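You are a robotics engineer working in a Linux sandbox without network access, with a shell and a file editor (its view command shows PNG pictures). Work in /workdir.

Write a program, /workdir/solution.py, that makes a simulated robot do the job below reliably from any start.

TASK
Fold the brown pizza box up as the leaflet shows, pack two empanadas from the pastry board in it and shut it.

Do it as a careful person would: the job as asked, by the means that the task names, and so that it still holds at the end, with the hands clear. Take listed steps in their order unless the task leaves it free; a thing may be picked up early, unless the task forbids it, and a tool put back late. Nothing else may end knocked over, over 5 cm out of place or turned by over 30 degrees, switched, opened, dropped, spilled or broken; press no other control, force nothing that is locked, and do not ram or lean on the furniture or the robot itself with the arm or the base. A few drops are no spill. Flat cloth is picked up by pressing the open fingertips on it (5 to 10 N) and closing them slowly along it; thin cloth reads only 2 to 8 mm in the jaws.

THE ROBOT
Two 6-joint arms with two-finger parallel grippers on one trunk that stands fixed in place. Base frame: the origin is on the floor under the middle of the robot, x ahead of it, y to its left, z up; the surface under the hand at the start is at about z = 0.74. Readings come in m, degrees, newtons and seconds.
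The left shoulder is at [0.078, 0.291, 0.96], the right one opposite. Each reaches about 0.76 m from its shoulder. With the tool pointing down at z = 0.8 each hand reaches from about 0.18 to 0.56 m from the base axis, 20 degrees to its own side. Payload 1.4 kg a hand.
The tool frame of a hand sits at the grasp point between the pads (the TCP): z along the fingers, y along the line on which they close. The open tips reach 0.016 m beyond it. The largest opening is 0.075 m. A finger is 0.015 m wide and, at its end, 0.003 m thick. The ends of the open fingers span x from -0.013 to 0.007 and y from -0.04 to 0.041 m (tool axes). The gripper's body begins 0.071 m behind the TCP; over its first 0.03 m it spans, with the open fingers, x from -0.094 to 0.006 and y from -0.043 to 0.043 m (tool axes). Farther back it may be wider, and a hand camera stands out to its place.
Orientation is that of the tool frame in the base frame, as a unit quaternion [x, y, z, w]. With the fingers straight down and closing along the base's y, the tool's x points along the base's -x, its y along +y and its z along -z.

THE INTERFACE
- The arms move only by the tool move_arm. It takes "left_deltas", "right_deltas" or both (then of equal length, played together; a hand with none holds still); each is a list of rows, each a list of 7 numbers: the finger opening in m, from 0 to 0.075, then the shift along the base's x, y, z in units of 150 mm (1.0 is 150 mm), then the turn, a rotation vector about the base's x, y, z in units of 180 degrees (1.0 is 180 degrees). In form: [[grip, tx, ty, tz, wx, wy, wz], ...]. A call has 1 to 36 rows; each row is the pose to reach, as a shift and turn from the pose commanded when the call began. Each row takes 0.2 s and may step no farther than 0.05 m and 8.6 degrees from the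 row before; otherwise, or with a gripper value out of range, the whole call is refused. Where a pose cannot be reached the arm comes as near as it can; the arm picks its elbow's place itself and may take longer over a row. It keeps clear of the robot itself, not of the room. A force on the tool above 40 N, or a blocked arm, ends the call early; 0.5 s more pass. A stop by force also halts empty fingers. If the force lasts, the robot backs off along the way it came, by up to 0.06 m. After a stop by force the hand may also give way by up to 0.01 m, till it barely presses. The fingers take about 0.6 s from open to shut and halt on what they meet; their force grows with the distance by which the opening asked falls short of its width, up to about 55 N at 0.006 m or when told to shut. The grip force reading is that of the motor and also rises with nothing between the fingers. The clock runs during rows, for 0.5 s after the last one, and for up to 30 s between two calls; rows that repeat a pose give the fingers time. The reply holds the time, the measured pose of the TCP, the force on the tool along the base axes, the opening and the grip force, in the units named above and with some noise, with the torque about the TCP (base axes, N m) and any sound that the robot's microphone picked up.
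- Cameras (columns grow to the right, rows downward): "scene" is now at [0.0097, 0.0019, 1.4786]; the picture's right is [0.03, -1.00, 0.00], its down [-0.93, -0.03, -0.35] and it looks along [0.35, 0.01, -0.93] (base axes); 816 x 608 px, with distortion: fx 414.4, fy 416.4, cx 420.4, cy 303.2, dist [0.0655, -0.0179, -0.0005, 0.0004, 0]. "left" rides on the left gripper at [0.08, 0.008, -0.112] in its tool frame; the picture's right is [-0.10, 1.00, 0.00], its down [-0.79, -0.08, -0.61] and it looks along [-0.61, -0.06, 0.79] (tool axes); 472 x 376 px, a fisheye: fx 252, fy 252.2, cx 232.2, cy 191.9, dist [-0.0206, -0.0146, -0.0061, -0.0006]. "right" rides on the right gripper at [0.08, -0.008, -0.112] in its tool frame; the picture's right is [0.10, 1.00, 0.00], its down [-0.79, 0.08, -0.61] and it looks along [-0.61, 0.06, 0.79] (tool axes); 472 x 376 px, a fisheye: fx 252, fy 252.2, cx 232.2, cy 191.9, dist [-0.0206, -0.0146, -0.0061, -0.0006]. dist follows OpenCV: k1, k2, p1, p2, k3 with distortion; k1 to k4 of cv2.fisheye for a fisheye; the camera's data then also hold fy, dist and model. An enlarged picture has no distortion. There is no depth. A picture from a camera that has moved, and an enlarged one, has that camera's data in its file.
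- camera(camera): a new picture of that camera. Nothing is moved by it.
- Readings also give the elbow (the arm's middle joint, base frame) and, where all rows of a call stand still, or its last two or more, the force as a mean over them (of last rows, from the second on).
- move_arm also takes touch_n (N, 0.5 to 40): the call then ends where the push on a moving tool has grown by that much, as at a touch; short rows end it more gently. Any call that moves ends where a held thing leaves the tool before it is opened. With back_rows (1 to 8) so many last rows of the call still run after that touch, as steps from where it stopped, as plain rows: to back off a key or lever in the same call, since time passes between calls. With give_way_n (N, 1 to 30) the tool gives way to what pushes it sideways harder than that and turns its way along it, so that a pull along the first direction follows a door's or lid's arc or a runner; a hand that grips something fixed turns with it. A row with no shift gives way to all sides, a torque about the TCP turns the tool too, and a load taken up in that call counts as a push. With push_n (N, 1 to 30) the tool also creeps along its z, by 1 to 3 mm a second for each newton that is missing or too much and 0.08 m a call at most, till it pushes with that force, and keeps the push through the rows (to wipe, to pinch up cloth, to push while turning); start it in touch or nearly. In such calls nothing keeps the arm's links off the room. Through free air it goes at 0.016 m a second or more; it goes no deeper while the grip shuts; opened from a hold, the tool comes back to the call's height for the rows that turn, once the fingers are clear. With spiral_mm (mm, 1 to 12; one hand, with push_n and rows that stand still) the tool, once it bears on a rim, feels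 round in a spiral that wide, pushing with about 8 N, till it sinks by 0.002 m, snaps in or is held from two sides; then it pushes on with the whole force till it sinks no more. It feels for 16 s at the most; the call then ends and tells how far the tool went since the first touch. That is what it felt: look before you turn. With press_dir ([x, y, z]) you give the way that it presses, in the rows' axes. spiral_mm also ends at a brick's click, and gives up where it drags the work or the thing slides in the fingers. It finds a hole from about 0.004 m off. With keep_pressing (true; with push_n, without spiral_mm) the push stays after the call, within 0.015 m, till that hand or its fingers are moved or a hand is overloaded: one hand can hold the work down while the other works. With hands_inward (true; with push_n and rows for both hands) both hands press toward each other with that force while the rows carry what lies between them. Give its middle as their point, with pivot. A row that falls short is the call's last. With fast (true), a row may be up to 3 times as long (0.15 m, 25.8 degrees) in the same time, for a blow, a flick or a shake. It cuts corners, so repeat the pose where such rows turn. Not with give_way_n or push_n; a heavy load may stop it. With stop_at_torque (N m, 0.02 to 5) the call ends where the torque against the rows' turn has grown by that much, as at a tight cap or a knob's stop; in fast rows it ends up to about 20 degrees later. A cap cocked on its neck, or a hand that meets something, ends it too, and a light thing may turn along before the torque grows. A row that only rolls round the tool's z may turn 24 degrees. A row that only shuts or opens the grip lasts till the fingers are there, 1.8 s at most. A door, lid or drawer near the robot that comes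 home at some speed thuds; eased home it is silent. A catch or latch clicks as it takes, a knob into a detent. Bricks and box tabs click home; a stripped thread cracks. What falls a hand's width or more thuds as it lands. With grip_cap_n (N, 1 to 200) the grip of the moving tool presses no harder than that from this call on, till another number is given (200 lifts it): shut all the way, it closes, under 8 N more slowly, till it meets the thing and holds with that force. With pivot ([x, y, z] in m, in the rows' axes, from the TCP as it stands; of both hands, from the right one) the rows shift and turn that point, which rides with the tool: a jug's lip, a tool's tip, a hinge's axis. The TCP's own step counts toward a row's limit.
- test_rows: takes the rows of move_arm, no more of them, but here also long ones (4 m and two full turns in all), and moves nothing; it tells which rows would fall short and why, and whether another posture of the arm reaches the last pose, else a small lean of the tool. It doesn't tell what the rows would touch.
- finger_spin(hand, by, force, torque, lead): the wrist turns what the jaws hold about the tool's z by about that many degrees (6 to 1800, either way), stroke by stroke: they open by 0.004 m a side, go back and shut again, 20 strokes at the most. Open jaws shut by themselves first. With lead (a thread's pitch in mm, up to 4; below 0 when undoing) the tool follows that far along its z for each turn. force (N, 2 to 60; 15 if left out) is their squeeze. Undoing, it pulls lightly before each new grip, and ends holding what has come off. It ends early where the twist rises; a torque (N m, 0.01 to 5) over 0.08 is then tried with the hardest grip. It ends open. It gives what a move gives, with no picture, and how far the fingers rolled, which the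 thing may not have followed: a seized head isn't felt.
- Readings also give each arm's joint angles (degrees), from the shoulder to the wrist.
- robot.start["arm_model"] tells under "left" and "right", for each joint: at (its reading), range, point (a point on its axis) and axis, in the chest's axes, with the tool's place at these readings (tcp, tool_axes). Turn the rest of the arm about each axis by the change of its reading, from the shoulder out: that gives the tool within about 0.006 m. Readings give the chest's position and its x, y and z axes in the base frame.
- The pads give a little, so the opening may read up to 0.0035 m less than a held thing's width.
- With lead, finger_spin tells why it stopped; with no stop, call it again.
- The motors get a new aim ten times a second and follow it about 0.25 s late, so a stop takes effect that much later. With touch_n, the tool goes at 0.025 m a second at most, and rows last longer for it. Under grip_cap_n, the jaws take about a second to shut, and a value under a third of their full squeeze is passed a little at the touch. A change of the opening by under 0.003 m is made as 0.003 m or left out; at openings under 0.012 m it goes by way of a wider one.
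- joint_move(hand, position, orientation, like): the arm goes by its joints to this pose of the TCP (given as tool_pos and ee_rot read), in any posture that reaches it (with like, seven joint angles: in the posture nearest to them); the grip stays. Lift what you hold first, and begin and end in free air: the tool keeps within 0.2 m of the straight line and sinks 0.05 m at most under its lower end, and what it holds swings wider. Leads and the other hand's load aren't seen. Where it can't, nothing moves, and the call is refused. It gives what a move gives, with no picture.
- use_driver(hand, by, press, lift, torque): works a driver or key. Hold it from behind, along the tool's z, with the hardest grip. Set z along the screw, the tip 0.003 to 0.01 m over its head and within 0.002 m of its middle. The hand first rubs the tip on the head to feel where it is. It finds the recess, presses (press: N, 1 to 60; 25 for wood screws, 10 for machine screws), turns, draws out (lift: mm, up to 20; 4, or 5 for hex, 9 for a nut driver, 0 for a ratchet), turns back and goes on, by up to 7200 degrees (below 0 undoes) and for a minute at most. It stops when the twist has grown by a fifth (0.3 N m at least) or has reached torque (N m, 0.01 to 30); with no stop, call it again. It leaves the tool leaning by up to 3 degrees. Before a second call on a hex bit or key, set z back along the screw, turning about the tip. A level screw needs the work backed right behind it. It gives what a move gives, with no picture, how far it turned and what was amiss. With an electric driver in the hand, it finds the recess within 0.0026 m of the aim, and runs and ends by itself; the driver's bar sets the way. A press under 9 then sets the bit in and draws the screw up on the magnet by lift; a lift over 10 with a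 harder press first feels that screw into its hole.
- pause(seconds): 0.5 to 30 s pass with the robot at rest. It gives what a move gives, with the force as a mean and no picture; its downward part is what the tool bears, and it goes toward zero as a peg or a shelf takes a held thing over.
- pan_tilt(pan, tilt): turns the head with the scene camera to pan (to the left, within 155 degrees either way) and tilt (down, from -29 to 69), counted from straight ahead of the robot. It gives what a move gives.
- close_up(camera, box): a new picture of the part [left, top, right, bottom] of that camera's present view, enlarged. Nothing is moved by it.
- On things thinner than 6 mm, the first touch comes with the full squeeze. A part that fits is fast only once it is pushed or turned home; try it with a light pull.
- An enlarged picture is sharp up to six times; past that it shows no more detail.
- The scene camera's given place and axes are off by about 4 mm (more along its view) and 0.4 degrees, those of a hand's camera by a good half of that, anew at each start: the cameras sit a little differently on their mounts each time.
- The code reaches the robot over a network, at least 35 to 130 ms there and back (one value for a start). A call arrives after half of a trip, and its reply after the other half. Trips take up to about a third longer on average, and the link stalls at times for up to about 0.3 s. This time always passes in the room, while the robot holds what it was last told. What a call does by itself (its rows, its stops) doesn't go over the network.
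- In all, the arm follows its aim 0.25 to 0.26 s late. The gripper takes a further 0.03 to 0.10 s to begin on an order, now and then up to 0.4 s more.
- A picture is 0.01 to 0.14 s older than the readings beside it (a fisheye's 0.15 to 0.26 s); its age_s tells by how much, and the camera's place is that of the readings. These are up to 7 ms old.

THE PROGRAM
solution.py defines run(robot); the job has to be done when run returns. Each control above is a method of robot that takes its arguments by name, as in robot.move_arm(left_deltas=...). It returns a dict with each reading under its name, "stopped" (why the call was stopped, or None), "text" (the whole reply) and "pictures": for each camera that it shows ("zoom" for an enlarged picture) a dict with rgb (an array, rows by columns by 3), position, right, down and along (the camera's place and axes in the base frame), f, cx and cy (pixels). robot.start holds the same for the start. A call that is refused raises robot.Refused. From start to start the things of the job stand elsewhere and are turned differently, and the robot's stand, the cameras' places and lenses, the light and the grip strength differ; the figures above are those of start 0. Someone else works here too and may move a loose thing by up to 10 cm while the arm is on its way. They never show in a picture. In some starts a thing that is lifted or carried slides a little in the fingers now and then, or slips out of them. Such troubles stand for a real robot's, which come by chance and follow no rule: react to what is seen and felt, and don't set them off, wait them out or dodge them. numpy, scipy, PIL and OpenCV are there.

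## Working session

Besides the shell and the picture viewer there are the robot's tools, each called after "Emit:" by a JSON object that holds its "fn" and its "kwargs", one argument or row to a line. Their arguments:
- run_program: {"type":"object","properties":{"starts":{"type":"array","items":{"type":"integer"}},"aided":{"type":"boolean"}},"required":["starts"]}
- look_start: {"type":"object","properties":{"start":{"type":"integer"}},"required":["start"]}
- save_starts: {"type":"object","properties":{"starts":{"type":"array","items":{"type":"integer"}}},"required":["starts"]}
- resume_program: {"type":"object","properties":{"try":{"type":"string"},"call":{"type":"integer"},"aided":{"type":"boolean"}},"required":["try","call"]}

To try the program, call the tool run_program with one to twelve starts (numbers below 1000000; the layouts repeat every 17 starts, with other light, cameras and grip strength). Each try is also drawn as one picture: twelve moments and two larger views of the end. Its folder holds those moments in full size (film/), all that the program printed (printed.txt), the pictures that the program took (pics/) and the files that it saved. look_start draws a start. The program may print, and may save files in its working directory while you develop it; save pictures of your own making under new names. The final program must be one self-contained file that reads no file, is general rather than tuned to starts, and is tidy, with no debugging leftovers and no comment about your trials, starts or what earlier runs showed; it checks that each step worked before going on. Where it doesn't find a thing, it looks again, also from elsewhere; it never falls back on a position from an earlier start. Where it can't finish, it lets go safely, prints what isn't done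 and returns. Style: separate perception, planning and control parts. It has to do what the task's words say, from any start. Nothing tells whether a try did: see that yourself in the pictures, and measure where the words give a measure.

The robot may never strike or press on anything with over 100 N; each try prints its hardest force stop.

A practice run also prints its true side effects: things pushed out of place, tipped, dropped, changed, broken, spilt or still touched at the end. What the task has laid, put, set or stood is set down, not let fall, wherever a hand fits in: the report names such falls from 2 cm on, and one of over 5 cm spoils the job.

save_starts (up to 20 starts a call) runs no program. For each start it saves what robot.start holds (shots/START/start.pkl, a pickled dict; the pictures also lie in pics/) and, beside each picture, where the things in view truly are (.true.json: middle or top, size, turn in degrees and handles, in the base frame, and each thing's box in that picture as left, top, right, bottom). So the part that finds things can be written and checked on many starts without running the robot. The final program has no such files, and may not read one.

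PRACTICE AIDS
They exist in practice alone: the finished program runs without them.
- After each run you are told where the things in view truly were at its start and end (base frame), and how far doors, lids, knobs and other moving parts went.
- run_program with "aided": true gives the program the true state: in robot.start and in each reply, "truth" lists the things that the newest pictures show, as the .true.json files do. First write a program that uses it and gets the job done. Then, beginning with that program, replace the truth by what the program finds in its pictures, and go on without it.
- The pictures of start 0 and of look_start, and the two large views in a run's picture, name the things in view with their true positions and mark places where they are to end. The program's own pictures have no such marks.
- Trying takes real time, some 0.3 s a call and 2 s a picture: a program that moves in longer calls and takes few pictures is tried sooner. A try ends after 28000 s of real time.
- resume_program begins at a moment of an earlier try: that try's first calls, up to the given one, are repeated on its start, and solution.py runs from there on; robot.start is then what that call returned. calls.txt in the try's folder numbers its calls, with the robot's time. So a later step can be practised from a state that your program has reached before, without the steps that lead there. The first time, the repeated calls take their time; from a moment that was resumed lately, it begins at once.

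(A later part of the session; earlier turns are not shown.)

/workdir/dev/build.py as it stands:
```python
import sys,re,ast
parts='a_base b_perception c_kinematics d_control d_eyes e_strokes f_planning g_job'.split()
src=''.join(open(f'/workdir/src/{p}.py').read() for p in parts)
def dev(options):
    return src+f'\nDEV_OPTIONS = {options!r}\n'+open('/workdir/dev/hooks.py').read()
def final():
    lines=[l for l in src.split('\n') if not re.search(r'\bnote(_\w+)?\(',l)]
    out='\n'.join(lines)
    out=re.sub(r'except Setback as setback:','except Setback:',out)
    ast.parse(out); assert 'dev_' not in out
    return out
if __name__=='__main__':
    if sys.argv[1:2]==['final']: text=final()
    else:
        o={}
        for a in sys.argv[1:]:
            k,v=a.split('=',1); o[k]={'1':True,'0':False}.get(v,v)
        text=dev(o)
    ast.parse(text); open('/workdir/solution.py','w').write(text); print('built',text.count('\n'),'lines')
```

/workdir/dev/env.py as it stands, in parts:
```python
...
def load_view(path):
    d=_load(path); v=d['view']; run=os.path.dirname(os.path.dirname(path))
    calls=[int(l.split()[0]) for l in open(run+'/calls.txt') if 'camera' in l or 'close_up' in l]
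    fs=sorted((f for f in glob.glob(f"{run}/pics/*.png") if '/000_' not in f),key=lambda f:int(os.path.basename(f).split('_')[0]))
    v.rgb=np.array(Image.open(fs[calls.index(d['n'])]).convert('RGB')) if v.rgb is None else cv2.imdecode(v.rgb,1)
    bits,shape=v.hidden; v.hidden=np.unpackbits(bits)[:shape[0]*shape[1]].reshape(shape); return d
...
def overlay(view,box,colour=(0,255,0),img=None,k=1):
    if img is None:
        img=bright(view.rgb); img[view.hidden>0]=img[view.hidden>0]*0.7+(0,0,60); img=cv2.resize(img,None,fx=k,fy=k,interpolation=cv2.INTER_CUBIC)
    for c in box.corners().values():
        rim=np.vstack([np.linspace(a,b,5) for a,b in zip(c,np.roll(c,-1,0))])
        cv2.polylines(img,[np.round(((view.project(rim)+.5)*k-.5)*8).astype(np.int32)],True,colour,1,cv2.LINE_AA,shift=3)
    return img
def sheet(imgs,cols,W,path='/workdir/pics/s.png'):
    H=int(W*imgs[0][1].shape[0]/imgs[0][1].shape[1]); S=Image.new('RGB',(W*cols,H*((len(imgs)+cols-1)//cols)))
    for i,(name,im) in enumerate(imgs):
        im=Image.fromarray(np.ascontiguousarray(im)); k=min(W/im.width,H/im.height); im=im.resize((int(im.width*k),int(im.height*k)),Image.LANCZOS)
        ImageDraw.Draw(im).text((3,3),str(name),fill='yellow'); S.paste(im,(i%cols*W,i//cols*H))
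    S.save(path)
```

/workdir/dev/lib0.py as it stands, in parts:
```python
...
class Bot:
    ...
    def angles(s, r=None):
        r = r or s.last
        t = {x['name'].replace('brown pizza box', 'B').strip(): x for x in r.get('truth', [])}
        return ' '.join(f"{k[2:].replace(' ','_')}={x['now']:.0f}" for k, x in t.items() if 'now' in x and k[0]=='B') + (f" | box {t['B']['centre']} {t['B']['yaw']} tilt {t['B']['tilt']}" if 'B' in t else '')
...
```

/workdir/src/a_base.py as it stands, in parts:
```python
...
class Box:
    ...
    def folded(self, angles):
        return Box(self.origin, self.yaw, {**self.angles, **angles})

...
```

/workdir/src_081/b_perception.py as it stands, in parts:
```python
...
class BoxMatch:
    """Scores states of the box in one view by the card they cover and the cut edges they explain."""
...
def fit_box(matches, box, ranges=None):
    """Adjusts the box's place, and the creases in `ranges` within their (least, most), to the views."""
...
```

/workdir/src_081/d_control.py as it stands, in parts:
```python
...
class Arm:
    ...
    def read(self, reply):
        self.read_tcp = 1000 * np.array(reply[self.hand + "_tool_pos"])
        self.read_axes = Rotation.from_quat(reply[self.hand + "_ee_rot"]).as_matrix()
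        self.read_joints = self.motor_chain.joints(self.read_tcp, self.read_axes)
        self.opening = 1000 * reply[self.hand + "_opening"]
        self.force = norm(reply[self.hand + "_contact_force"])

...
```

Emit:
{"fn": "resume_program", "kwargs": {
  "try": "081_start50",
  "call": 492,
  "aided": true
}}

```text
start 50: the program ran to its end; ended at 1155 s after 404 calls; force stops 0; side effects: none; picture: runs/082_start50/film.png
truly, at the start (base frame, m): brown pizza box middle [0.387, 0.152, 0.741], turned -6.0 degrees; empanada middle [0.333, -0.188, 0.769], turned 117.0 degrees; brown pizza box inside top [0.387, 0.153, 0.743], turned -6.0 degrees; empanada middle [0.41, -0.136, 0.769], turned 129.0 degrees; pastry board middle [0.372, -0.162, 0.747], turned 124.0 degrees; rusty sieve middle [0.47, -0.38, 0.786], turned -90.0 degrees; brown pizza box left side middle [0.285, 0.163, 0.741], turned to 0.0 degrees (shut 90.0, open 0.0); brown pizza box left front ear middle [0.274, 0.063, 0.741], turned to -0.0 degrees (shut 90.0, open 0.0); brown pizza box left back ear middle [0.295, 0.26, 0.741], turned to 0.0 degrees (shut 90.0, open 0.0); brown pizza box front wall middle [0.377, 0.054, 0.741], turned to -0.0 degrees (shut 90.0, open 0.0); brown pizza box back wall middle [0.398, 0.249, 0.741], turned to -0.0 degrees (shut 90.0, open 0.0); brown pizza box inner wall middle [0.372, 0.005, 0.741], turned to 0.0 degrees (shut 90.0, open 0.0); brown pizza box wall top middle [0.374, 0.029, 0.741], turned to -0.0 degrees (shut 90.0, open 0.0); new sieve middle [0.36, -0.46, 0.786], turned -90.0 degrees; brown pizza box right side middle [0.49, 0.141, 0.741], turned to 0.0 degrees (shut 90.0, open 0.0); brown pizza box left lid wing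 middle [0.315, 0.354, 0.741], turned to 0.0 degrees (shut 90.0, open 0.0)
truly, at the end (base frame, m): brown pizza box middle [0.376, 0.165, 0.741], turned -2.0 degrees; empanada middle [0.403, 0.169, 0.758], turned -93.0 degrees; brown pizza box inside top [0.376, 0.167, 0.743], turned -2.0 degrees; empanada middle [0.342, 0.165, 0.758], turned -90.0 degrees; brown pizza box lid flap middle [0.385, 0.403, 0.86], turned to 36.6 degrees (shut 90.0, open 0.0); brown pizza box left lid wing middle [0.305, 0.334, 0.82], turned to 89.5 degrees (shut 90.0, open 0.0); new sieve middle [0.36, -0.46, 0.786], turned -90.0 degrees; ring nut middle [0.26, -0.49, 0.75], turned 180.0 degrees; brown pizza box lid middle [0.383, 0.338, 0.805], turned to -0.3 degrees (shut 90.0, open 0.0); brown pizza box right lid wing middle [0.459, 0.328, 0.82], turned to 90.7 degrees (shut 90.0, open 0.0); rusty sieve middle [0.47, -0.38, 0.786], turned -90.0 degrees; brown pizza box left back ear middle [0.322, 0.242, 0.763], turned to 86.2 degrees (shut 90.0, open 0.0); brown pizza box back wall middle [0.38, 0.26, 0.753], turned to 33.5 degrees (shut 90.0, open 0.0); brown pizza box right back ear middle [0.437, 0.238, 0.763], turned to 86.5 degrees (shut 90.0, open 0.0); brown pizza box left side middle [0.294, 0.168, 0.763], turned to 89.0 degrees (shut 90.0, open 0.0); pastry board middle [0.372, -0.162, 0.747], turned 124.0 degrees
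truly, parts that move: brown pizza box left side turns from 90 (shut) to 0 (open) degrees: 0 at the start, 0 to 151.2 on the way, 89 at the end; brown pizza box left front ear turns from 90 (shut) to 0 (open) degrees: -0 at the start, -43.3 to 165.1 on the way, 89.5 at the end; brown pizza box left back ear turns from 90 (shut) to 0 (open) degrees: 0 at the start, -43.3 to 168.4 on the way, 86.2 at the end; brown pizza box front wall turns from 90 (shut) to 0 (open) degrees: -0 at the start, -0.2 to 90.7 on the way, 89.3 at the end; brown pizza box back wall turns from 90 (shut) to 0 (open) degrees: -0 at the start, -0.6 to 90.6 on the way, 33.5 at the end; brown pizza box inner wall turns from 90 (shut) to 0 (open) degrees: 0 at the start, 0 to 108.6 on the way, 91.2 at the end; brown pizza box wall top turns from 90 (shut) to 0 (open) degrees: -0 at the start, -0 to 98.1 on the way, 87.8 at the end; brown pizza box right side turns from 90 (shut) to 0 (open) degrees: 0 at the start, 0 to 148.5 on the way, 89 at the end
gave up could not pack two empanadas
```

```bash
cd /workdir; python3 dev/lg.py 082_start50 | cut -c1-220; grep -E "empanadas|SETBACK" runs/082_start50/log.txt | sed -E 's/ +/ /g' | cut -c1-230 | tail -16; ls runs/082_start50/*.pkl | tr '\n' ' '
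```

```text
== 082_start50
492 fold front wall over a: FrontWallR+HoldL W:90/? WT:84/? IW:106/?;
557 bend lid's far wing up: FirstLiftL FW:24/20;
575 bend lid's far wing up: CurlL FW:19/20; FW:23/26;
595 bend lid's far wing up: CurlL FW:24/26; FW:28/30;
617 bend lid's far wing up: CurlL FW:24/30!; FW:85/91!;
643 bend lid's near wing u: FirstLiftL SB@644( posture of the arm reaches the last pose)) NW:6/0!;
648 bend lid's near wing u: FirstLiftL NW:14/20;
664 bend lid's near wing u: CurlL SB@665( posture of the arm reaches the last pose)) NW:22/20;
669 bend lid's near wing u: CurlL NW:30/20!; NW:35/32;
689 bend lid's near wing u: CurlL NW:34/32; NW:90/91;
713 bend lid's flap up: FirstLiftL FL:20/18;
729 bend lid's flap up: CurlL FL:17/18; FL:30/30;
747 bend lid's flap up: CurlL FL:29/30; FL:35/46!;
765 crease back wall: RaiseLidL+HoldR BW:30/35 L:0/-0;
798 pack two empanadas: PlaceR SB@801(empanadas the empanada is not where it was)
805 pack two empanadas: PlaceR
843 pack two empanadas: PlaceR SB@846(empanadas the empanada is not where it was)
850 pack two empanadas: PlaceR
890 pack two empanadas: PlaceR SB@890(empanadas no empanada is seen within reach)
892 pack two empanadas: PlaceR SB@892(empanadas no empanada is seen within reach)
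894 pack two empanadas: PlaceR SB@894(empanadas no empanada is seen within reach) GAVE@896 END@896 TRUE BW=34 FBE=86 FFE=90 FS=89 FW=91 FL=37 W=89 IW=91 NBE=86 NFE=90 NS=89 NW=90 WT=88 |376,165,-2
846 1104s empanadas [] TRUE [(([403., 169., 758.]), 87), (([ 333., -188., 769.]), 117)]
846 1104s SETBACK pack two empanadas the empanada is not where it was
850 1109s empanadas [(([ 325.8, -196. ]), (754.0), 112), (([392.5, 162.8]), (743.0), 86)] TRUE [(([403., 169., 758.]), 87), (([ 333., -188., 769.]), 117)]
850 1109s STEP pack two empanadas box [367.7 158.2 -1.6] BW=35 FBE=88 FFE=88 FS=90 FW=91 FL=46 W=89 IW=96 NBE=88 NFE=88 NS=90 NW=91 WT=83 TRUE BW=34 FBE=86 FFE=90 FS=89 FW=91 FL=37 W=89 IW=91 NBE=86 NFE=90 NS=89 NW=90 WT=88 |376,1
853 1116s empanadas [(([ 324.6, -198.1]), (754.0), 116)] TRUE [(([403., 169., 758.]), 87), (([ 333., -188., 769.]), 117)]
890 1153s empanadas [] TRUE [(([403., 169., 758.]), 87), (([342., 165., 758.]), 90)]
890 1153s STEP pack two empanadas box [367.7 157.9 -1.6] BW=35 FBE=88 FFE=88 FS=90 FW=91 FL=46 W=89 IW=96 NBE=88 NFE=88 NS=90 NW=91 WT=83 TRUE BW=34 FBE=86 FFE=90 FS=89 FW=91 FL=37 W=89 IW=91 NBE=86 NFE=90 NS=89 NW=90 WT=88 |376,1
890 1153s SETBACK pack two empanadas no empanada is seen within reach
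892 1153s empanadas [] TRUE [(([403., 169., 758.]), 87), (([342., 165., 758.]), 90)]
892 1153s STEP pack two empanadas box [368.3 158.4 -1.4] BW=35 FBE=88 FFE=88 FS=90 FW=91 FL=46 W=89 IW=96 NBE=88 NFE=88 NS=90 NW=91 WT=83 TRUE BW=34 FBE=86 FFE=90 FS=89 FW=91 FL=37 W=89 IW=91 NBE=86 NFE=90 NS=89 NW=90 WT=88 |376,1
892 1153s SETBACK pack two empanadas no empanada is seen within reach
894 1153s empanadas [] TRUE [(([403., 169., 758.]), 87), (([342., 165., 758.]), 90)]
894 1153s STEP pack two empanadas box [368.3 157.9 -1.4] BW=35 FBE=88 FFE=88 FS=90 FW=91 FL=46 W=89 IW=96 NBE=88 NFE=88 NS=90 NW=91 WT=83 TRUE BW=34 FBE=86 FFE=90 FS=89 FW=91 FL=37 W=89 IW=91 NBE=86 NFE=90 NS=89 NW=90 WT=88 |376,1
894 1153s SETBACK pack two empanadas no empanada is seen within reach
896 1153s empanadas [] TRUE [(([403., 169., 758.]), 87), (([342., 165., 758.]), 90)]
896 1153s GAVE UP could not pack two empanadas
runs/082_start50/ck_492.pkl runs/082_start50/ck_557.pkl runs/082_start50/ck_575.pkl runs/082_start50/ck_595.pkl runs/082_start50/ck_617.pkl runs/082_start50/ck_643.pkl runs/082_start50/ck_648.pkl runs/082_start50/ck_664.pkl runs/082_start50/ck_669.pkl runs/082_start50/ck_689.pkl runs/082_start50/ck_713.pkl runs/082_start50/ck_729.pkl runs/082_start50/ck_747.pkl runs/082_start50/ck_765.pkl runs/082_start50/ck_798.pkl runs/082_start50/ck_805.pkl runs/082_start50/ck_843.pkl runs/082_start50/ck_850.pkl runs/082_start50/ck_890.pkl runs/082_start50/ck_892.pkl runs/082_start50/ck_894.pkl 
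```

```bash
cd /workdir; cat src/b_perception.py
```

```text
# ---------------------------------------------------------------------------------------
# Perception
# ---------------------------------------------------------------------------------------

class View:
    """A picture with its camera. `hidden` marks the pixels that the robot itself covers."""

    def __init__(self, picture):
        self.rgb = np.asarray(picture["rgb"])
        self.origin = 1000 * np.array(picture["position"], float)
        self.axes = Rotation.from_matrix([picture[k] for k in ("right", "down", "along")]).as_matrix()
        self.focal = np.array([picture["f"], picture.get("fy", picture["f"])], float)
        self.centre = np.array([picture["cx"], picture["cy"]], float)
        self.fisheye = picture.get("model") == "fisheye"
        self.dist = picture.get("dist")
        self.hidden = np.zeros(self.rgb.shape[:2], np.uint8)

    def moved(self, rotation, shift):
        """The same picture with the camera's pose put through a rigid motion."""
        view = copy.copy(self)
        view.origin, view.axes = rotation @ self.origin + shift, self.axes @ rotation.T
        return view

    def project(self, points):
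        seen = (np.asarray(points) - self.origin) @ self.axes.T
        xy, depth, k = seen[..., :2], seen[..., 2:], self.dist
        if self.fisheye:
            r = np.linalg.norm(xy, axis=-1, keepdims=True) + 1e-9
            t = np.minimum(np.arctan2(r, depth), 1.35)
            xy = xy / r * t * (1 + k[0] * t ** 2 + k[1] * t ** 4 + k[2] * t ** 6 + k[3] * t ** 8)
        else:
            xy = xy / np.maximum(depth, 20)
            if k is not None:
                xy = np.clip(xy, -1.3, 1.3)
                x, y, r2 = xy[..., 0], xy[..., 1], (xy ** 2).sum(-1)
                grow = 1 + k[0] * r2 + k[1] * r2 ** 2 + k[4] * r2 ** 3
                xy = np.stack([x * grow + 2 * k[2] * x * y + k[3] * (r2 + 2 * x * x),
                               y * grow + 2 * k[3] * x * y + k[2] * (r2 + 2 * y * y)], -1)
        return self.centre + self.focal * xy

    def hide(self, solids, margin):
        """Marks what the convex hulls of these point sets cover, grown by `margin` pixels."""
        for solid in solids:
            solid = solid[(solid - self.origin) @ self.axes[2] > 20]
            if len(solid) > 2:
                hull = cv2.convexHull(np.clip(self.project(solid), -8000, 8000).astype(np.int32))
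                cv2.fillConvexPoly(self.hidden, hull, 1)
                cv2.polylines(self.hidden, [hull], True, 1, 2 * margin + 1)
        if self.fisheye:
            rows, columns = np.indices(self.hidden.shape)
            self.hidden[np.hypot(columns - self.centre[0], rows - self.centre[1]) > 0.95 * self.focal[0]] = 1


def sample(image, pixels, border=None):
    mode = cv2.BORDER_REPLICATE if border is None else cv2.BORDER_CONSTANT
    return cv2.remap(image, pixels.astype(np.float32), None, cv2.INTER_LINEAR, borderMode=mode,
                     borderValue=border or 0)


def disc(radius):
    return cv2.getStructuringElement(cv2.MORPH_ELLIPSE, (2 * int(radius) + 1,) * 2)


class TopView:
    """A view cast onto a level plane: columns run along x and rows along y, `cell` mm apart."""

    def __init__(self, view, height, low, high, cell):
        self.camera, self.height, self.low, self.cell = view.origin, height, np.array(low, float), cell
        x, y = np.meshgrid(*(np.arange(a, b, cell) for a, b in zip(low, high)))
        self.xy = np.stack([x, y], -1)
        pixels = view.project(np.dstack([x, y, np.full_like(x, height, float)]))
        self.rgb = sample(view.rgb, pixels)
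        self.seen = sample(view.hidden.astype(np.float32), pixels, border=1) < 0.01

    def shadow(self, box):
        """The cells that the box covers as seen from the camera."""
        mask = np.zeros(self.seen.shape, np.uint8)
        for corners in box.corners().values():
            rays = corners - self.camera
            xy = self.camera[:2] + rays[:, :2] * ((self.height - self.camera[2]) / rays[:, 2:])
            cv2.fillConvexPoly(mask, np.round((xy - self.low) / self.cell * 8).astype(np.int32), 1, shift=3)
        return mask


def log_colours(rgb, blur=1.0):
    return np.log(cv2.GaussianBlur(rgb.astype(np.float32), (0, 0), blur) + 5).transpose(2, 0, 1)


def tan(rgb):
    """Highest for brown card, lower for grey and white things, lowest for red ones."""
    red, green, blue = log_colours(rgb)
    return (green - blue) - 0.6 * (red - green)


def card_votes(colour, level, seen):
    """+1 where a pixel has the card's colour, -1 where it has not, 0 where nothing is seen."""
    return (np.clip((colour - 0.5 * level) / (0.25 * level), -1, 1) * seen).astype(np.float32)


def card_colour(rgb, seen, card):
    """The picture's tan, counted from that of a grey thing, and the card's own level in it."""
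    colour = tan(rgb)
    level = np.median(colour[card & seen]) if (card & seen).sum() > 200 else np.percentile(colour[seen], 93)
    return colour - (level - CARD_TAN), CARD_TAN


CARD_TAN = 0.28
WORKSPACE = (100, -650), (900, 700)


def search_box(view, box, yaws):
    """The place, anywhere in the workspace, where the box's outline best matches card-coloured cells."""
    top = TopView(view, box.origin[2] + CARD, *WORKSPACE, cell=4)
    votes = card_votes(*card_colour(top.rgb, top.seen, np.zeros_like(top.seen)), top.seen)
    reach, best = 340, (-np.inf, box)
    patch = TopView(view, top.height, box.origin[:2] - reach, box.origin[:2] + reach + 1, top.cell)
    for yaw in yaws:
        inside = patch.shadow(box.placed(*box.origin[:2], yaw))
        template = 2.0 * inside - cv2.dilate(inside, disc(4))
        match = cv2.filter2D(votes, -1, template.astype(np.float32), borderType=cv2.BORDER_CONSTANT)
        _, score, _, (column, row) = cv2.minMaxLoc(match)
        if score > best[0]:
            best = (score, box.placed(*top.xy[row, column], yaw))
    return best[1]


class BoxMatch:
    """Scores states of the box in one view by the card they cover and the cut edges they explain."""

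    EDGE_WEIGHT = 1.0

    def __init__(self, view, box):
        self.view = view
        self.pixel = norm(box.origin - view.origin) / view.focal[0]
        self.line = max(1, int(round(2 / self.pixel)))
        seen = view.hidden == 0
        inside = cv2.erode((self.draw(box) > 0).astype(np.uint8), disc(4)) > 0
        self.votes = card_votes(*card_colour(view.rgb, seen, inside), seen)
        light = log_colours(view.rgb, 0.6)[1]
        slope = np.hypot(cv2.Sobel(light, -1, 1, 0), cv2.Sobel(light, -1, 0, 1)) / (8 * self.pixel)
        self.edges = (cv2.GaussianBlur(np.minimum(slope / 0.15, 1), (0, 0), 0.7 / self.pixel) - 0.3) * seen
        self.edges = self.edges.astype(np.float32)

    def draw(self, box):
        """1 where the box shows a face, 3 where it shows a free edge."""
        image = np.zeros(self.view.hidden.shape, np.uint8)
        corners, frames = box.corners(), box.frames()
        depth = {name: norm(c.mean(0) - self.view.origin) - 1.5 * c[:, 2].mean() for name, c in corners.items()}
        for name in sorted(corners, key=depth.get, reverse=True):
            rim = corners[name]
            if self.view.fisheye:
                rim = (rim[:, None] + (np.roll(rim, -1, 0) - rim)[:, None] * np.arange(4)[:, None] / 4).reshape(-1, 3)
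            across = frames[name][0][:, 2] * CARD / 2
            pixels = np.round(self.view.project([rim, rim + across, rim - across]) * 8).astype(np.int32)
            cv2.fillConvexPoly(image, cv2.convexHull(pixels[1:].reshape(-1, 2)), 1, shift=3)
            if name.split()[-1] in ("side", "ear", "wing", "flap") or name == "inner wall":
                free = np.roll(pixels[0], -(4 if self.view.fisheye else 1), 0)
                cv2.polylines(image, [free[:len(free) - 3 * self.view.fisheye]], False, 3, self.line, shift=3)
        return image

    def score(self, box):
        """In square millimetres of matching picture."""
        total, image = 0, self.draw(box)
        for values, mask in ((self.votes, image), (self.EDGE_WEIGHT * self.edges, image & 2)):
            total += cv2.mean(values, mask)[0] * cv2.countNonZero(mask)
        return total * self.pixel ** 2

    def agreement(self, box):
        """The share of the box's seen pixels that look like card, and the share of it that is seen."""
        covered = self.votes[self.draw(box) > 0]
        seen = np.count_nonzero(covered)
        return (covered > 0).sum() / max(seen, 1), seen / max(len(covered), 1)


def fit_box(matches, box, ranges=None):
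    """Adjusts the box's place, and the creases in `ranges` within their (least, most), to the views."""
    ranges = ranges or {}
    names = list(ranges)
    start = np.r_[box.place, [np.clip(box.angles[name], *ranges[name]) for name in names]]
    low, high = np.array([(-np.inf, np.inf)] * 3 + [ranges[name] for name in names], float).T
    spread = np.r_[10, 10, 5, (high - low)[3:] / 4]

    def state(x):
        return box.placed(*x[:3]).folded(dict(zip(names, x[3:])))

    def score(x):
        return sum(match.score(state(x)) for match in matches) - 5 * (((x - start) / spread) ** 2).sum()

    def climb(x, value, moves):
        for move in moves:
            for sign in (1, -1):
                while True:
                    trial = np.clip(x + sign * move, low, high)
                    gain = score(trial) - value
                    if gain <= 0:
                        break
                    x, value = trial, value + gain
        return x, value

    units = np.diag(np.r_[1, 1, 0.4, np.full(len(names), 2.0)])
    swings = [units[2] + np.radians(0.4) * 100 * np.r_[box.axes[:2, 0], np.zeros(len(start) - 2)]]
    swings += [units[3 + i] - units[3 + names.index(PANELS[name].parent)]
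               for i, name in enumerate(names) if PANELS[name].parent in names]
    moves = np.vstack([units, swings])
    x, value = start, score(start)
    for scale in (4, 2, 1, 1, 0.5, 0.25):
        x, value = climb(x, value, scale * moves)
        for i in range(3, len(x)) if scale in (4, 2) else ():
            for angle in np.arange(low[i], high[i], 5):
                trial = np.where(np.arange(len(x)) == i, angle, x)
                x, value = max((x, value), (trial, score(trial)), key=lambda pair: pair[1])
    return state(x)


def outline_samples(box, nearest, step):
    """Points on the flat blank's edge, with their outward normals, that have the table beside them."""
    points, normals = [], []
    for run in OUTLINE:
        for a, b in zip(np.array(run[:-1]), np.array(run[1:])):
            length = norm(b - a)
            along = (b - a) / length
            for d in np.arange(2 + step / 2, length - 2, step) if length > 7 else ():
                for sign in (1, -1):
                    points.append([*(a + d * along) * [sign, 1], CARD])
                    normals.append([sign * along[1], -along[0], 0])
    points, normals = box.point(points), np.array(normals) @ box.axes.T
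    beside_table = points[:, 0] + 10 * normals[:, 0] > nearest
    return points[beside_table], normals[beside_table]


def sight_blank(view, box, nearest):
    """The rigid motion that puts the view's camera right, judged by the flat blank's outline.

    Returns its rotation and shift, and the number of outline samples that agree with it.
    """
    (points, normals), middle = outline_samples(box, nearest, 4), box.point((0, 60, CARD))
    image = np.sqrt(cv2.GaussianBlur(view.rgb[..., 1].astype(np.float32), (0, 0), 0.7) + 4)
    hidden = view.hidden.astype(np.float32)

    def corrected(x):
        rotation = from_rotvec(x[3:] / 200)
        return rotation, middle + x[:3] - rotation @ middle

    def pixels(x, at=points):
        return view.moved(*corrected(x)).project(at)

    x = np.zeros(6)
    for reach in (10, 7, 4, 3, 2):
        at = pixels(x)
        along = pixels(x, points + np.cross(Z, normals)) - at
        along /= np.linalg.norm(along, axis=1)[:, None] + 1e-9
        out = along[:, ::-1] * [1, -1]
        out *= np.sign(((pixels(x, points + normals) - at) * out).sum(1))[:, None]
        steps = np.arange(-reach - 1, reach + 1.1, 0.5)
        lines = at[:, None] + steps[:, None] * out[:, None]
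        profile = sum(sample(image, lines + k * along[:, None]) for k in (-1, 0, 1)) / 3
        drop, steps = profile[:, :-4] - profile[:, 4:], steps[2:-2]
        peak = np.clip(np.argmax(drop * (1 - 0.3 * np.abs(steps) / reach), 1), 1, len(steps) - 2)
        a, b, c = (drop[np.arange(len(peak)), peak + k] for k in (-1, 0, 1))
        offset = steps[peak] + 0.5 * np.clip(0.5 * (a - c) / np.minimum(a - 2 * b + c, -1e-6), -1, 1)
        found, usable = at + offset[:, None] * out, (b > 0.8) & (sample(hidden, lines, border=1).max(1) < 0.01)

        def misfit(x):
            return np.r_[((found - pixels(x)) * out).sum(1) * usable, 0.01 * x]

        x = least_squares(misfit, x, loss="cauchy", f_scale=max(0.3, reach / 8), max_nfev=12).x
    return *corrected(x), int((usable & (np.abs(misfit(x)[:-6]) < 1)).sum())


def aim_at_blank(view, box, nearest):
    """The view turned about its camera till the blank's outline lies on an edge from light to dark."""
    points, normals = outline_samples(box, nearest, 8)
    inner, outer = points - 4 * normals, points + 4 * normals
    image = np.sqrt(cv2.GaussianBlur(view.rgb[..., 1].astype(np.float32), (0, 0), 1.5) + 4)
    slides = np.array(list(itertools.product(range(-39, 40, 3), repeat=2)))
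    best = (-np.inf, view)
    for roll in range(-10, 11, 2):
        spin = turn(Z, roll)[:2, :2]
        a, b = ((view.project(p) - view.centre) @ spin.T + view.centre + slides[:, None] for p in (inner, outer))
        usable = sample(view.hidden.astype(np.float32), b, border=1) < 0.01
        scores = (np.clip(sample(image, a) - sample(image, b), -1, 2) * usable).sum(1)
        if scores.max() > best[0]:
            right, down = slides[scores.argmax()] / view.focal
            rotation = from_rotvec(np.array([down, -right, -np.radians(roll)]) @ view.axes)
            best = (scores.max(), view.moved(rotation, view.origin - rotation @ view.origin))
    return best[1]


@dataclass
class Empanada:
    middle: np.ndarray      # x, y
    yaw: float              # of its long axis
    foot: float             # the height of what it lies on


EMPANADA_HEIGHT, BOARD_HEIGHT = 30, 14


def find_empanadas(view, ground, low, high):
    """The golden half-moons in this part of the room, taken to lie on something `ground` high."""
    top = TopView(view, ground + 0.45 * EMPANADA_HEIGHT, low, high, cell=2)
    colour = np.where(top.seen, tan(top.rgb), -1).astype(np.float32)
    colour = cv2.morphologyEx(colour, cv2.MORPH_CLOSE, disc(2))
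    golden = cv2.morphologyEx(colour, cv2.MORPH_TOPHAT, disc(18))
    mask = (golden > 0.14) & (colour > 0.2) & (cv2.GaussianBlur(top.rgb[..., 1], (0, 0), 1) > 35)
    count, labels = cv2.connectedComponents(cv2.morphologyEx(mask.astype(np.uint8), cv2.MORPH_OPEN, disc(4)))
    found = []
    for label in range(1, count):
        blob = (labels == label).astype(np.uint8)
        strength = np.percentile(colour[blob > 0], 75)
        cv2.fillConvexPoly(blob, cv2.convexHull(cv2.findNonZero(blob)), 1)
        xy = top.xy[blob > 0]
        axes = np.linalg.eigh(np.cov(xy.T))[1]
        across, along = ((xy - xy.mean(0)) @ axes).T
        whole = top.seen[cv2.dilate(blob, disc(1)) > 0].all()
        if whole and strength > 0.36 and 62 < np.ptp(along) < 125 and 25 < np.ptp(across) < 66:
            to_crimp = -np.sign((along ** 2 * across).mean())
            middle = xy.mean(0) + axes[:, 0] * (TO_CRIMP * to_crimp + (across.max() + across.min()) / 2)
            found.append(Empanada(middle, np.degrees(atan2(axes[1, 1], axes[0, 1])) % 180, ground))
    return found


TO_CRIMP = 3


def find_table_edges(view, box):
    """The least x and the greatest y at which the table is known to be there."""
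    def lines(axis, low, high):
        top = TopView(view, box.origin[2], low, high, cell=2)
        red, green, _ = log_colours(top.rgb, 0.8)
        masked = ~top.seen | (cv2.dilate(top.shadow(box), disc(5)) > 0) | (green > np.log(150))
        green, redness, masked, places = (a.T if axis else a for a in (green, red - green, masked, top.xy[..., axis]))
        steps = np.abs(green[:, 4:] - green[:, :-4]) + 2 * np.abs(redness[:, 4:] - redness[:, :-4])
        steps, masked = cv2.dilate(steps, np.ones((1, 3))), cv2.dilate(masked.astype(np.uint8), np.ones((1, 7))) > 0
        return [(place, np.percentile(step[~mask], 35))
                for place, step, mask in zip(places[0, 2:], steps.T, masked.T[2:]) if (~mask).sum() > 40]

    rim = np.vstack(list(box.corners().values()))
    low, high = rim.min(0), rim.max(0)
    near = lines(0, (100, -300), (max(box.origin[0] - 50, 300), 400))
    nearest = max([x - 4 for x, step in near if step > 0.6], default=min(near[0][0] if near else np.inf, low[0] + 20))
    left = lines(1, (nearest + 30, high[1] - 20), (nearest + 350, max(high[1] + 50, 680)))
    return nearest, min([y for y, step in left if step > 0.23], default=left[-1][0] if left else high[1])


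class Surroundings:
    """A map of how high things other than the box stand on the table, and of where the table is."""

    CELL = 4
    LEAN = 4.0      # a standing leaflet rises at most so many mm for each mm behind its foot

    def __init__(self, view, box, empanadas, nearest, leftmost):
        self.table, self.nearest, self.leftmost = box.origin[2], nearest, leftmost
        top = TopView(view, self.table, *WORKSPACE, self.CELL)
        self.low, self.size = top.low, np.array(top.seen.shape)
        (red, green, _), card = log_colours(top.rgb), top.shadow(box)
        on_card = (card > 0) & top.seen
        around = (cv2.dilate(card, disc(10)) > cv2.dilate(card, disc(3))) & top.seen
        light, redness = ((np.median(a[around]) + np.median(a[on_card])) / 2 for a in (green, red - green))
        pale = (green > light) & (red - green < min(redness, np.median((red - green)[on_card]) + 0.08))
        standing_out = cv2.morphologyEx(np.where(top.seen, green, 9).astype(np.float32), cv2.MORPH_TOPHAT, disc(14)) > 0.6
        things = ((pale | standing_out) & top.seen & (cv2.dilate(card, disc(2)) == 0)
                  & (top.xy[..., 0] > nearest + 8) & (top.xy[..., 1] < leftmost))
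        things = cv2.morphologyEx(things.astype(np.uint8), cv2.MORPH_OPEN, disc(1))
        count, labels = cv2.connectedComponents(things)
        self.heights, (self.food, self.board) = np.zeros(labels.shape, np.float32), np.zeros((2, *labels.shape), bool)
        for label in range(1, count):
            blob = (labels == label).astype(np.uint8)
            area, hull = blob.sum() * self.CELL ** 2, blob.copy()
            cv2.fillConvexPoly(hull, cv2.convexHull(cv2.findNonZero(blob)), 1)
            food = any(hull[self.cells(e.middle[None])] for e in empanadas)
            if area > 40000 or (blob[:, -1].sum() > 20 and not food):
                behind_foot = np.cumsum(np.maximum.accumulate(blob, 1), 1) * self.CELL
                self.heights = np.maximum(self.heights, np.minimum(behind_foot * self.LEAN, 285), dtype=np.float32)
            elif area > 12000 or food:
                self.food |= hull > 0
                self.board |= (hull > 0) & (area > 12000)
            elif area > 400:
                self.heights = np.maximum(self.heights, blob * np.float32(110))
        self._padded = {}

    def padded(self, margin, at_food):
        if (margin, at_food) not in self._padded:
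            heights = np.maximum(self.heights, self.food * np.float32(0 if at_food else BOARD_HEIGHT + EMPANADA_HEIGHT))
            self._padded[margin, at_food] = cv2.dilate(heights, disc(np.ceil(margin / self.CELL)))
        return self._padded[margin, at_food]

    def cells(self, points):
        index = np.round((points[:, :2] - self.low) / self.CELL).astype(int)[:, ::-1]
        return tuple(np.clip(index, 0, self.size - 1).T)

    def clear_of(self, points, margin, at_food=False):
        heights = self.padded(margin, at_food)[self.cells(points)]
        return not np.any((heights > 0) & (points[:, 2] - self.table < heights + margin / 2))

    def on_table(self, points, margin):
        """Whether those of the points that lie at the table's height have the table under them."""
        low = points[points[:, 2] < self.table + 4]
        return bool(np.all((low[:, 0] > self.nearest + margin) & (low[:, 1] < self.leftmost - margin)))
```

```bash
cd /workdir; python3 dev/build.py truth=1 resume=/workdir/runs/082_start50/ck_890.pkl "do=job.steps.pop(0)"; sed -n '885,892p' runs/082_start50/calls.txt | cut -c1-150
```

```text
built 2724 lines
885 1145.1 s test_rows
886 1147.3 s move_arm
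887 1147.5 s test_rows
888 1152.6 s move_arm
889 1152.7 s close_up
890 1153.1 s camera
891 1153.4 s close_up
892 1153.8 s camera
```

Emit:
{"fn": "resume_program", "kwargs": {
  "try": "082_start50",
  "call": 890,
  "aided": true
}}

```text
start 50: the program ran to its end; ended at 1208 s after 54 calls; force stops 0; side effects: none; picture: runs/083_start50/film.png
truly, at the start (base frame, m): brown pizza box middle [0.387, 0.152, 0.741], turned -6.0 degrees; empanada middle [0.333, -0.188, 0.769], turned 117.0 degrees; brown pizza box inside top [0.387, 0.153, 0.743], turned -6.0 degrees; empanada middle [0.41, -0.136, 0.769], turned 129.0 degrees; pastry board middle [0.372, -0.162, 0.747], turned 124.0 degrees; rusty sieve middle [0.47, -0.38, 0.786], turned -90.0 degrees; brown pizza box left side middle [0.285, 0.163, 0.741], turned to 0.0 degrees (shut 90.0, open 0.0); brown pizza box left front ear middle [0.274, 0.063, 0.741], turned to -0.0 degrees (shut 90.0, open 0.0); brown pizza box left back ear middle [0.295, 0.26, 0.741], turned to 0.0 degrees (shut 90.0, open 0.0); brown pizza box front wall middle [0.377, 0.054, 0.741], turned to -0.0 degrees (shut 90.0, open 0.0); brown pizza box back wall middle [0.398, 0.249, 0.741], turned to -0.0 degrees (shut 90.0, open 0.0); brown pizza box inner wall middle [0.372, 0.005, 0.741], turned to 0.0 degrees (shut 90.0, open 0.0); brown pizza box wall top middle [0.374, 0.029, 0.741], turned to -0.0 degrees (shut 90.0, open 0.0); new sieve middle [0.36, -0.46, 0.786], turned -90.0 degrees; brown pizza box right side middle [0.49, 0.141, 0.741], turned to 0.0 degrees (shut 90.0, open 0.0); brown pizza box left lid wing middle [0.315, 0.354, 0.741], turned to 0.0 degrees (shut 90.0, open 0.0)
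truly, at the end (base frame, m): brown pizza box middle [0.374, 0.148, 0.741], turned -2.0 degrees; empanada middle [0.4, 0.15, 0.758], turned -93.0 degrees; brown pizza box inside top [0.374, 0.149, 0.743], turned -2.0 degrees; empanada middle [0.339, 0.146, 0.758], turned -91.0 degrees; new sieve middle [0.36, -0.46, 0.786], turned -90.0 degrees; ring nut middle [0.26, -0.49, 0.75], turned 180.0 degrees; rusty sieve middle [0.47, -0.38, 0.786], turned -90.0 degrees; brown pizza box left back ear middle [0.32, 0.223, 0.763], turned to 89.4 degrees (shut 90.0, open 0.0); brown pizza box back wall middle [0.377, 0.225, 0.763], turned to 87.3 degrees (shut 90.0, open 0.0); brown pizza box right back ear middle [0.434, 0.219, 0.763], turned to 89.4 degrees (shut 90.0, open 0.0); brown pizza box left lid wing middle [0.297, 0.156, 0.765], turned to 89.4 degrees (shut 90.0, open 0.0); pastry board middle [0.372, -0.162, 0.747], turned 124.0 degrees; brown pizza box left side middle [0.292, 0.151, 0.763], turned to 89.6 degrees (shut 90.0, open 0.0); brown pizza box lid middle [0.374, 0.155, 0.781], turned to 95.4 degrees (shut 90.0, open 0.0); brown pizza box right lid wing middle [0.451, 0.15, 0.765], turned to 89.9 degrees (shut 90.0, open 0.0); brown pizza box right side middle [0.455, 0.144, 0.763], turned to 89.6 degrees (shut 90.0, open 0.0)
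truly, parts that move: brown pizza box left side turns from 90 (shut) to 0 (open) degrees: 0 at the start, 0 to 90.5 on the way, 89.6 at the end; brown pizza box left front ear turns from 90 (shut) to 0 (open) degrees: -0 at the start, -0 to 93.9 on the way, 89.5 at the end; brown pizza box left back ear turns from 90 (shut) to 0 (open) degrees: 0 at the start, 0 to 90.1 on the way, 89.4 at the end; brown pizza box front wall turns from 90 (shut) to 0 (open) degrees: -0 at the start, -0.1 to 90.7 on the way, 89.3 at the end; brown pizza box back wall turns from 90 (shut) to 0 (open) degrees: -0 at the start, -0.1 to 90.6 on the way, 87.3 at the end; brown pizza box inner wall turns from 90 (shut) to 0 (open) degrees: 0 at the start, 0 to 108.6 on the way, 91.4 at the end; brown pizza box wall top turns from 90 (shut) to 0 (open) degrees: -0 at the start, -0 to 98.1 on the way, 87.8 at the end; brown pizza box right side turns from 90 (shut) to 0 (open) degrees: 0 at the start, 0 to 90.5 on the way, 89.6 at the end
```

```bash
cd /workdir; python3 dev/lg.py 083_start50 890 990 | cut -c1-150 | grep -v empanadas; ls runs/083_start50/film runs/083_start50/views
```

```text
== 083_start50
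890 STEP shut the lid box [367.7 157.9 -1.6] BW=35 FBE=88 FFE=88 FS=90 FW=91 FL=46 W=89 IW=96 NBE=88 NFE=88 NS=90 NW=91 WT=83 TRUE BW=34 FBE=86 FFE=90
890 strokes (LidPush(left, 180, [0 32]), Tuck(right, 180, [0 -15]))
893 GLANCE RIGHT [368.2 159.7 -1.4] err[-7.8 -5.3 0.6]
895 Tuck r [1.3 -83.6 34.3] > [0 -82 32] F [0 0 0] R10 o0 |376,165,-2
898 GLANCE LEFT [366.1 159.2 -2.4] err[-9.9 -5.8 -0.4]
900 LidPush l [-0.7 239 83.3] > [0 239 83] F [0 0 0] R4 o0 |376,165,-2
902 LidPush l [-3.2 5.6 135.4] > [0 4 136] F [0 -1 -1] R3 o0 BW=91 FL=39 L=36 NBE=90 |376,164,-2 tilt1.0
904 LidPush l [-1.8 -21.6 105.5] > [0 -23 106] F [0 -1 -1] R4 o0 L=56 |377,163,-3
906 LidPush l [-0.1 23.6 73.7] > [0 27 70] F [0 1 -2] R6 o0 FBE=90 L=58 |377,163,-3
908 LidPush l [0.2 24.5 71.5] > [0 27 70] F [0 0 -3] R5 o0 L=60 |377,163,-3
910 LidPush l [0.3 24.4 69.7] > [0 27 70] F [0 0 -4] R5 o0 L=62 |377,163,-3
912 Tuck r [2.8 -95.5 73.1] > [0 -97 70] F [0 0 0] R10 o0 FL=36 |377,163,-3
917 Tuck r [0.5 -88.6 65.8] > [0 -79 69] F [0 1 0] R14 o0 BW=89 FL=44 L=64 NBE=89 |377,163,-3
917 LidPush l [0.3 26.4 68.8] > [0 27 70] F [0 -1 -4] R6 o0 |377,163,-3
919 Tuck r [0.3 -79 53.3] > [0 -66 60] F [0 2 0] R15 o0 BW=85 FBE=89 FL=70 L=67 |377,163,-3
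919 LidPush l [-0.1 27.6 68.9] > [0 27 70] F [0 -2 -4] R7 o0 |377,163,-3
921 Tuck r [0.5 -64.5 46.6] > [0 -55 54] F [0 3 0] R16 o0 FL=98 |377,163,-3
921 LidPush l [-0.1 28 68.9] > [0 27 70] F [0 -2 -5] R9 o0 |377,163,-3
923 Tuck r [0.8 -60.3 47.8] > [0 -54 54] F [0 4 0] R13 o0 FL=105 |377,163,-3
923 LidPush l [0.1 28.3 69] > [0 27 70] F [0 -3 -5] R8 o0 |377,163,-3
925 Tuck r [1 -57.8 47.7] > [0 -54 54] F [0 5 0] R18 o0 FL=109 |377,163,-3
925 LidPush l [0.1 28.4 69.1] > [0 27 70] F [0 -3 -5] R9 o0 |377,163,-3
927 Tuck r [2.3 -59.3 43.4] > [0 -56 50] F [0 5 0] R10 o0 BW=84 FL=107 L=71 |377,163,-3
927 LidPush l [0 28.5 66.3] > [0 24 62] F [0 -3 -5] R14 o0 |377,163,-3
929 Tuck r [1.9 -63.5 36.1] > [0 -59 50] F [0 5 0] R13 o0 BW=85 FL=103 L=74 |377,163,-3
929 LidPush l [0.4 26.5 63.3] > [0 22 55] F [0 -3 -9] R19 o0 |377,163,-3
931 Tuck r [1.4 -66 33.2] > [0 -63 50] F [0 5 0] R13 o0 FW=90 FL=102 L=78 |377,163,-3
931 LidPush l [0.9 24.8 59.9] > [0 22 52] F [0 -3 -13] R21 o0 |377,163,-3
933 Tuck r [7.3 -100.8 74.1] > [0 -110 70] F [0 0 0] R10 o0 BW=87 FS=90 FL=84 L=95 |374,148,-2
935 LidPush l [-0.3 12.3 43.9] > [0 22 48] F [0 -3 -16] R15 o0 |374,148,-2
937 LidPush l [0.6 17.9 110] > [0 23 107] F [0 0 0] R4 o0 |374,148,-2
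942 lost ((0.9971469583109283), (1.0)) [-28.8 -13.1 19.6]
944 LOOK [622 117.5 -5.2] BW:28/87! L:2/95! err[248 -30.5 -3.2]
944 END TRUE BW=87 FBE=89 FFE=90 FS=90 FW=90 FL=84 W=89 IW=91 L=95 NBE=89 NFE=90 NS=90 NW=89 WT=88 |374,148,-2
runs/083_start50/film:
00_678s.png
01_715s.png
02_753s.png
03_837s.png
04_883s.png
05_932s.png
06_982s.png
07_1035s.png
08_1090s.png
09_1153s.png
10_1207s.png
11_1208s.png

runs/083_start50/views:
893.pkl
898.pkl
915.pkl
942.pkl
944.pkl
```

View /workdir/runs/083_start50/film.png

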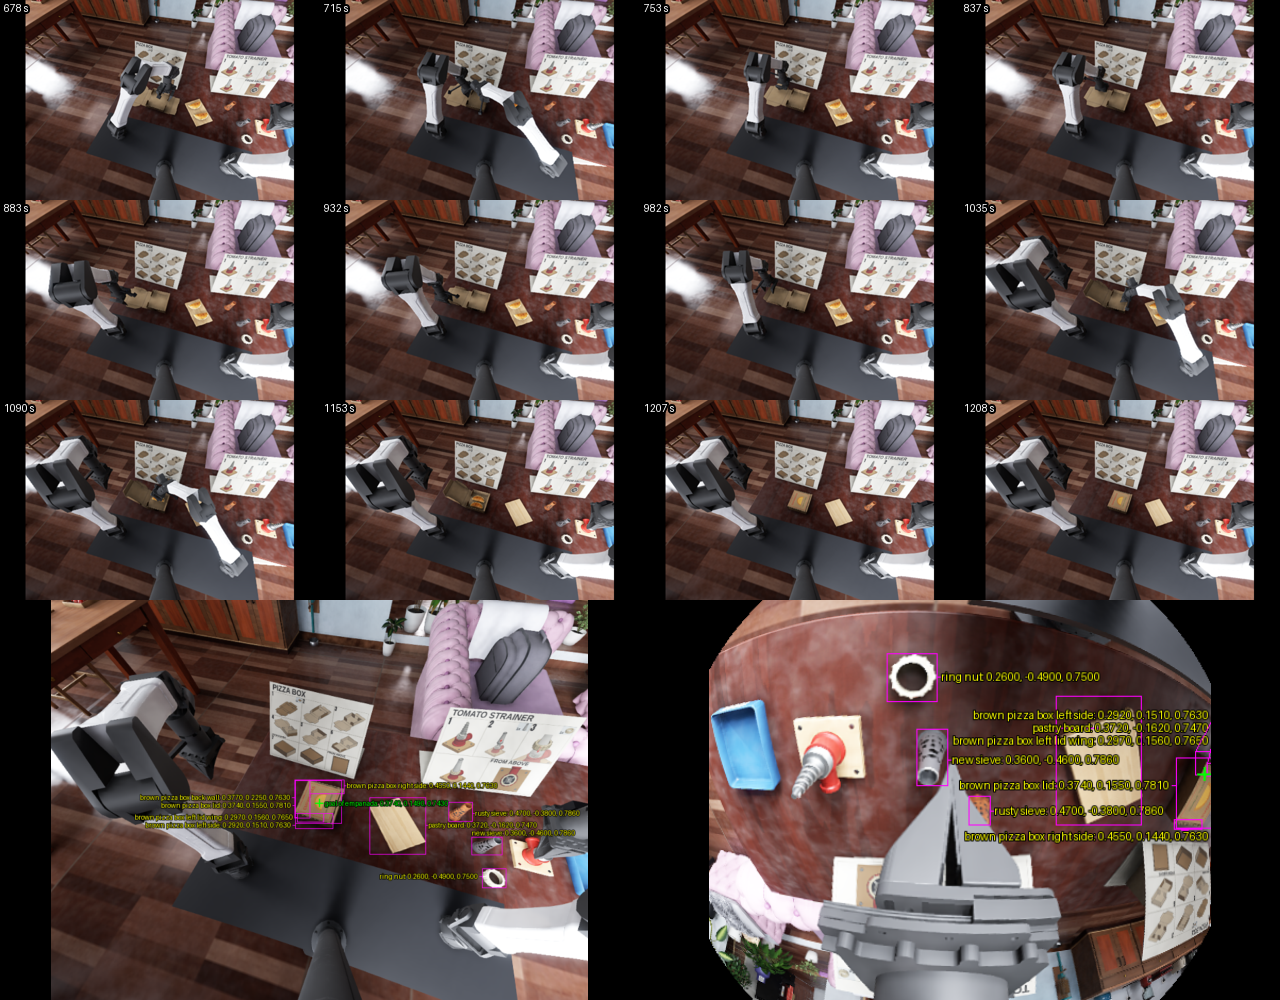

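```bash
cd /workdir; cat > dev/v1.py <<'E'
exec(open('/workdir/dev/env.py').read())
imgs=[]
for pat,n in (('081_start41',154),('081_start41',461),('081_start50',148),('082_start50',575),('082_start50',643),('082_start50',765)):
    p=f'/workdir/runs/{pat}/views/{n:03d}.pkl'; d=load_view(p); v,box,watch=d['view'],d['box'],d['watch']
    m=BoxMatch(v,box); f=fit_box([m],box,watch); t=fit_box([m],box.folded(d['truth']))
    k=list(watch)[0]
    img=overlay(v,f,(255,0,0),k=2); overlay(v,t,(0,255,0),img,k=2)
    imgs.append((f"{pat}:{n} {k} {f.angles[k]:.0f}/{d['truth'][k]:.0f}",img))
sheet(imgs,3,640)
E
python3 dev/v1.py
```

```text
(no output)
```

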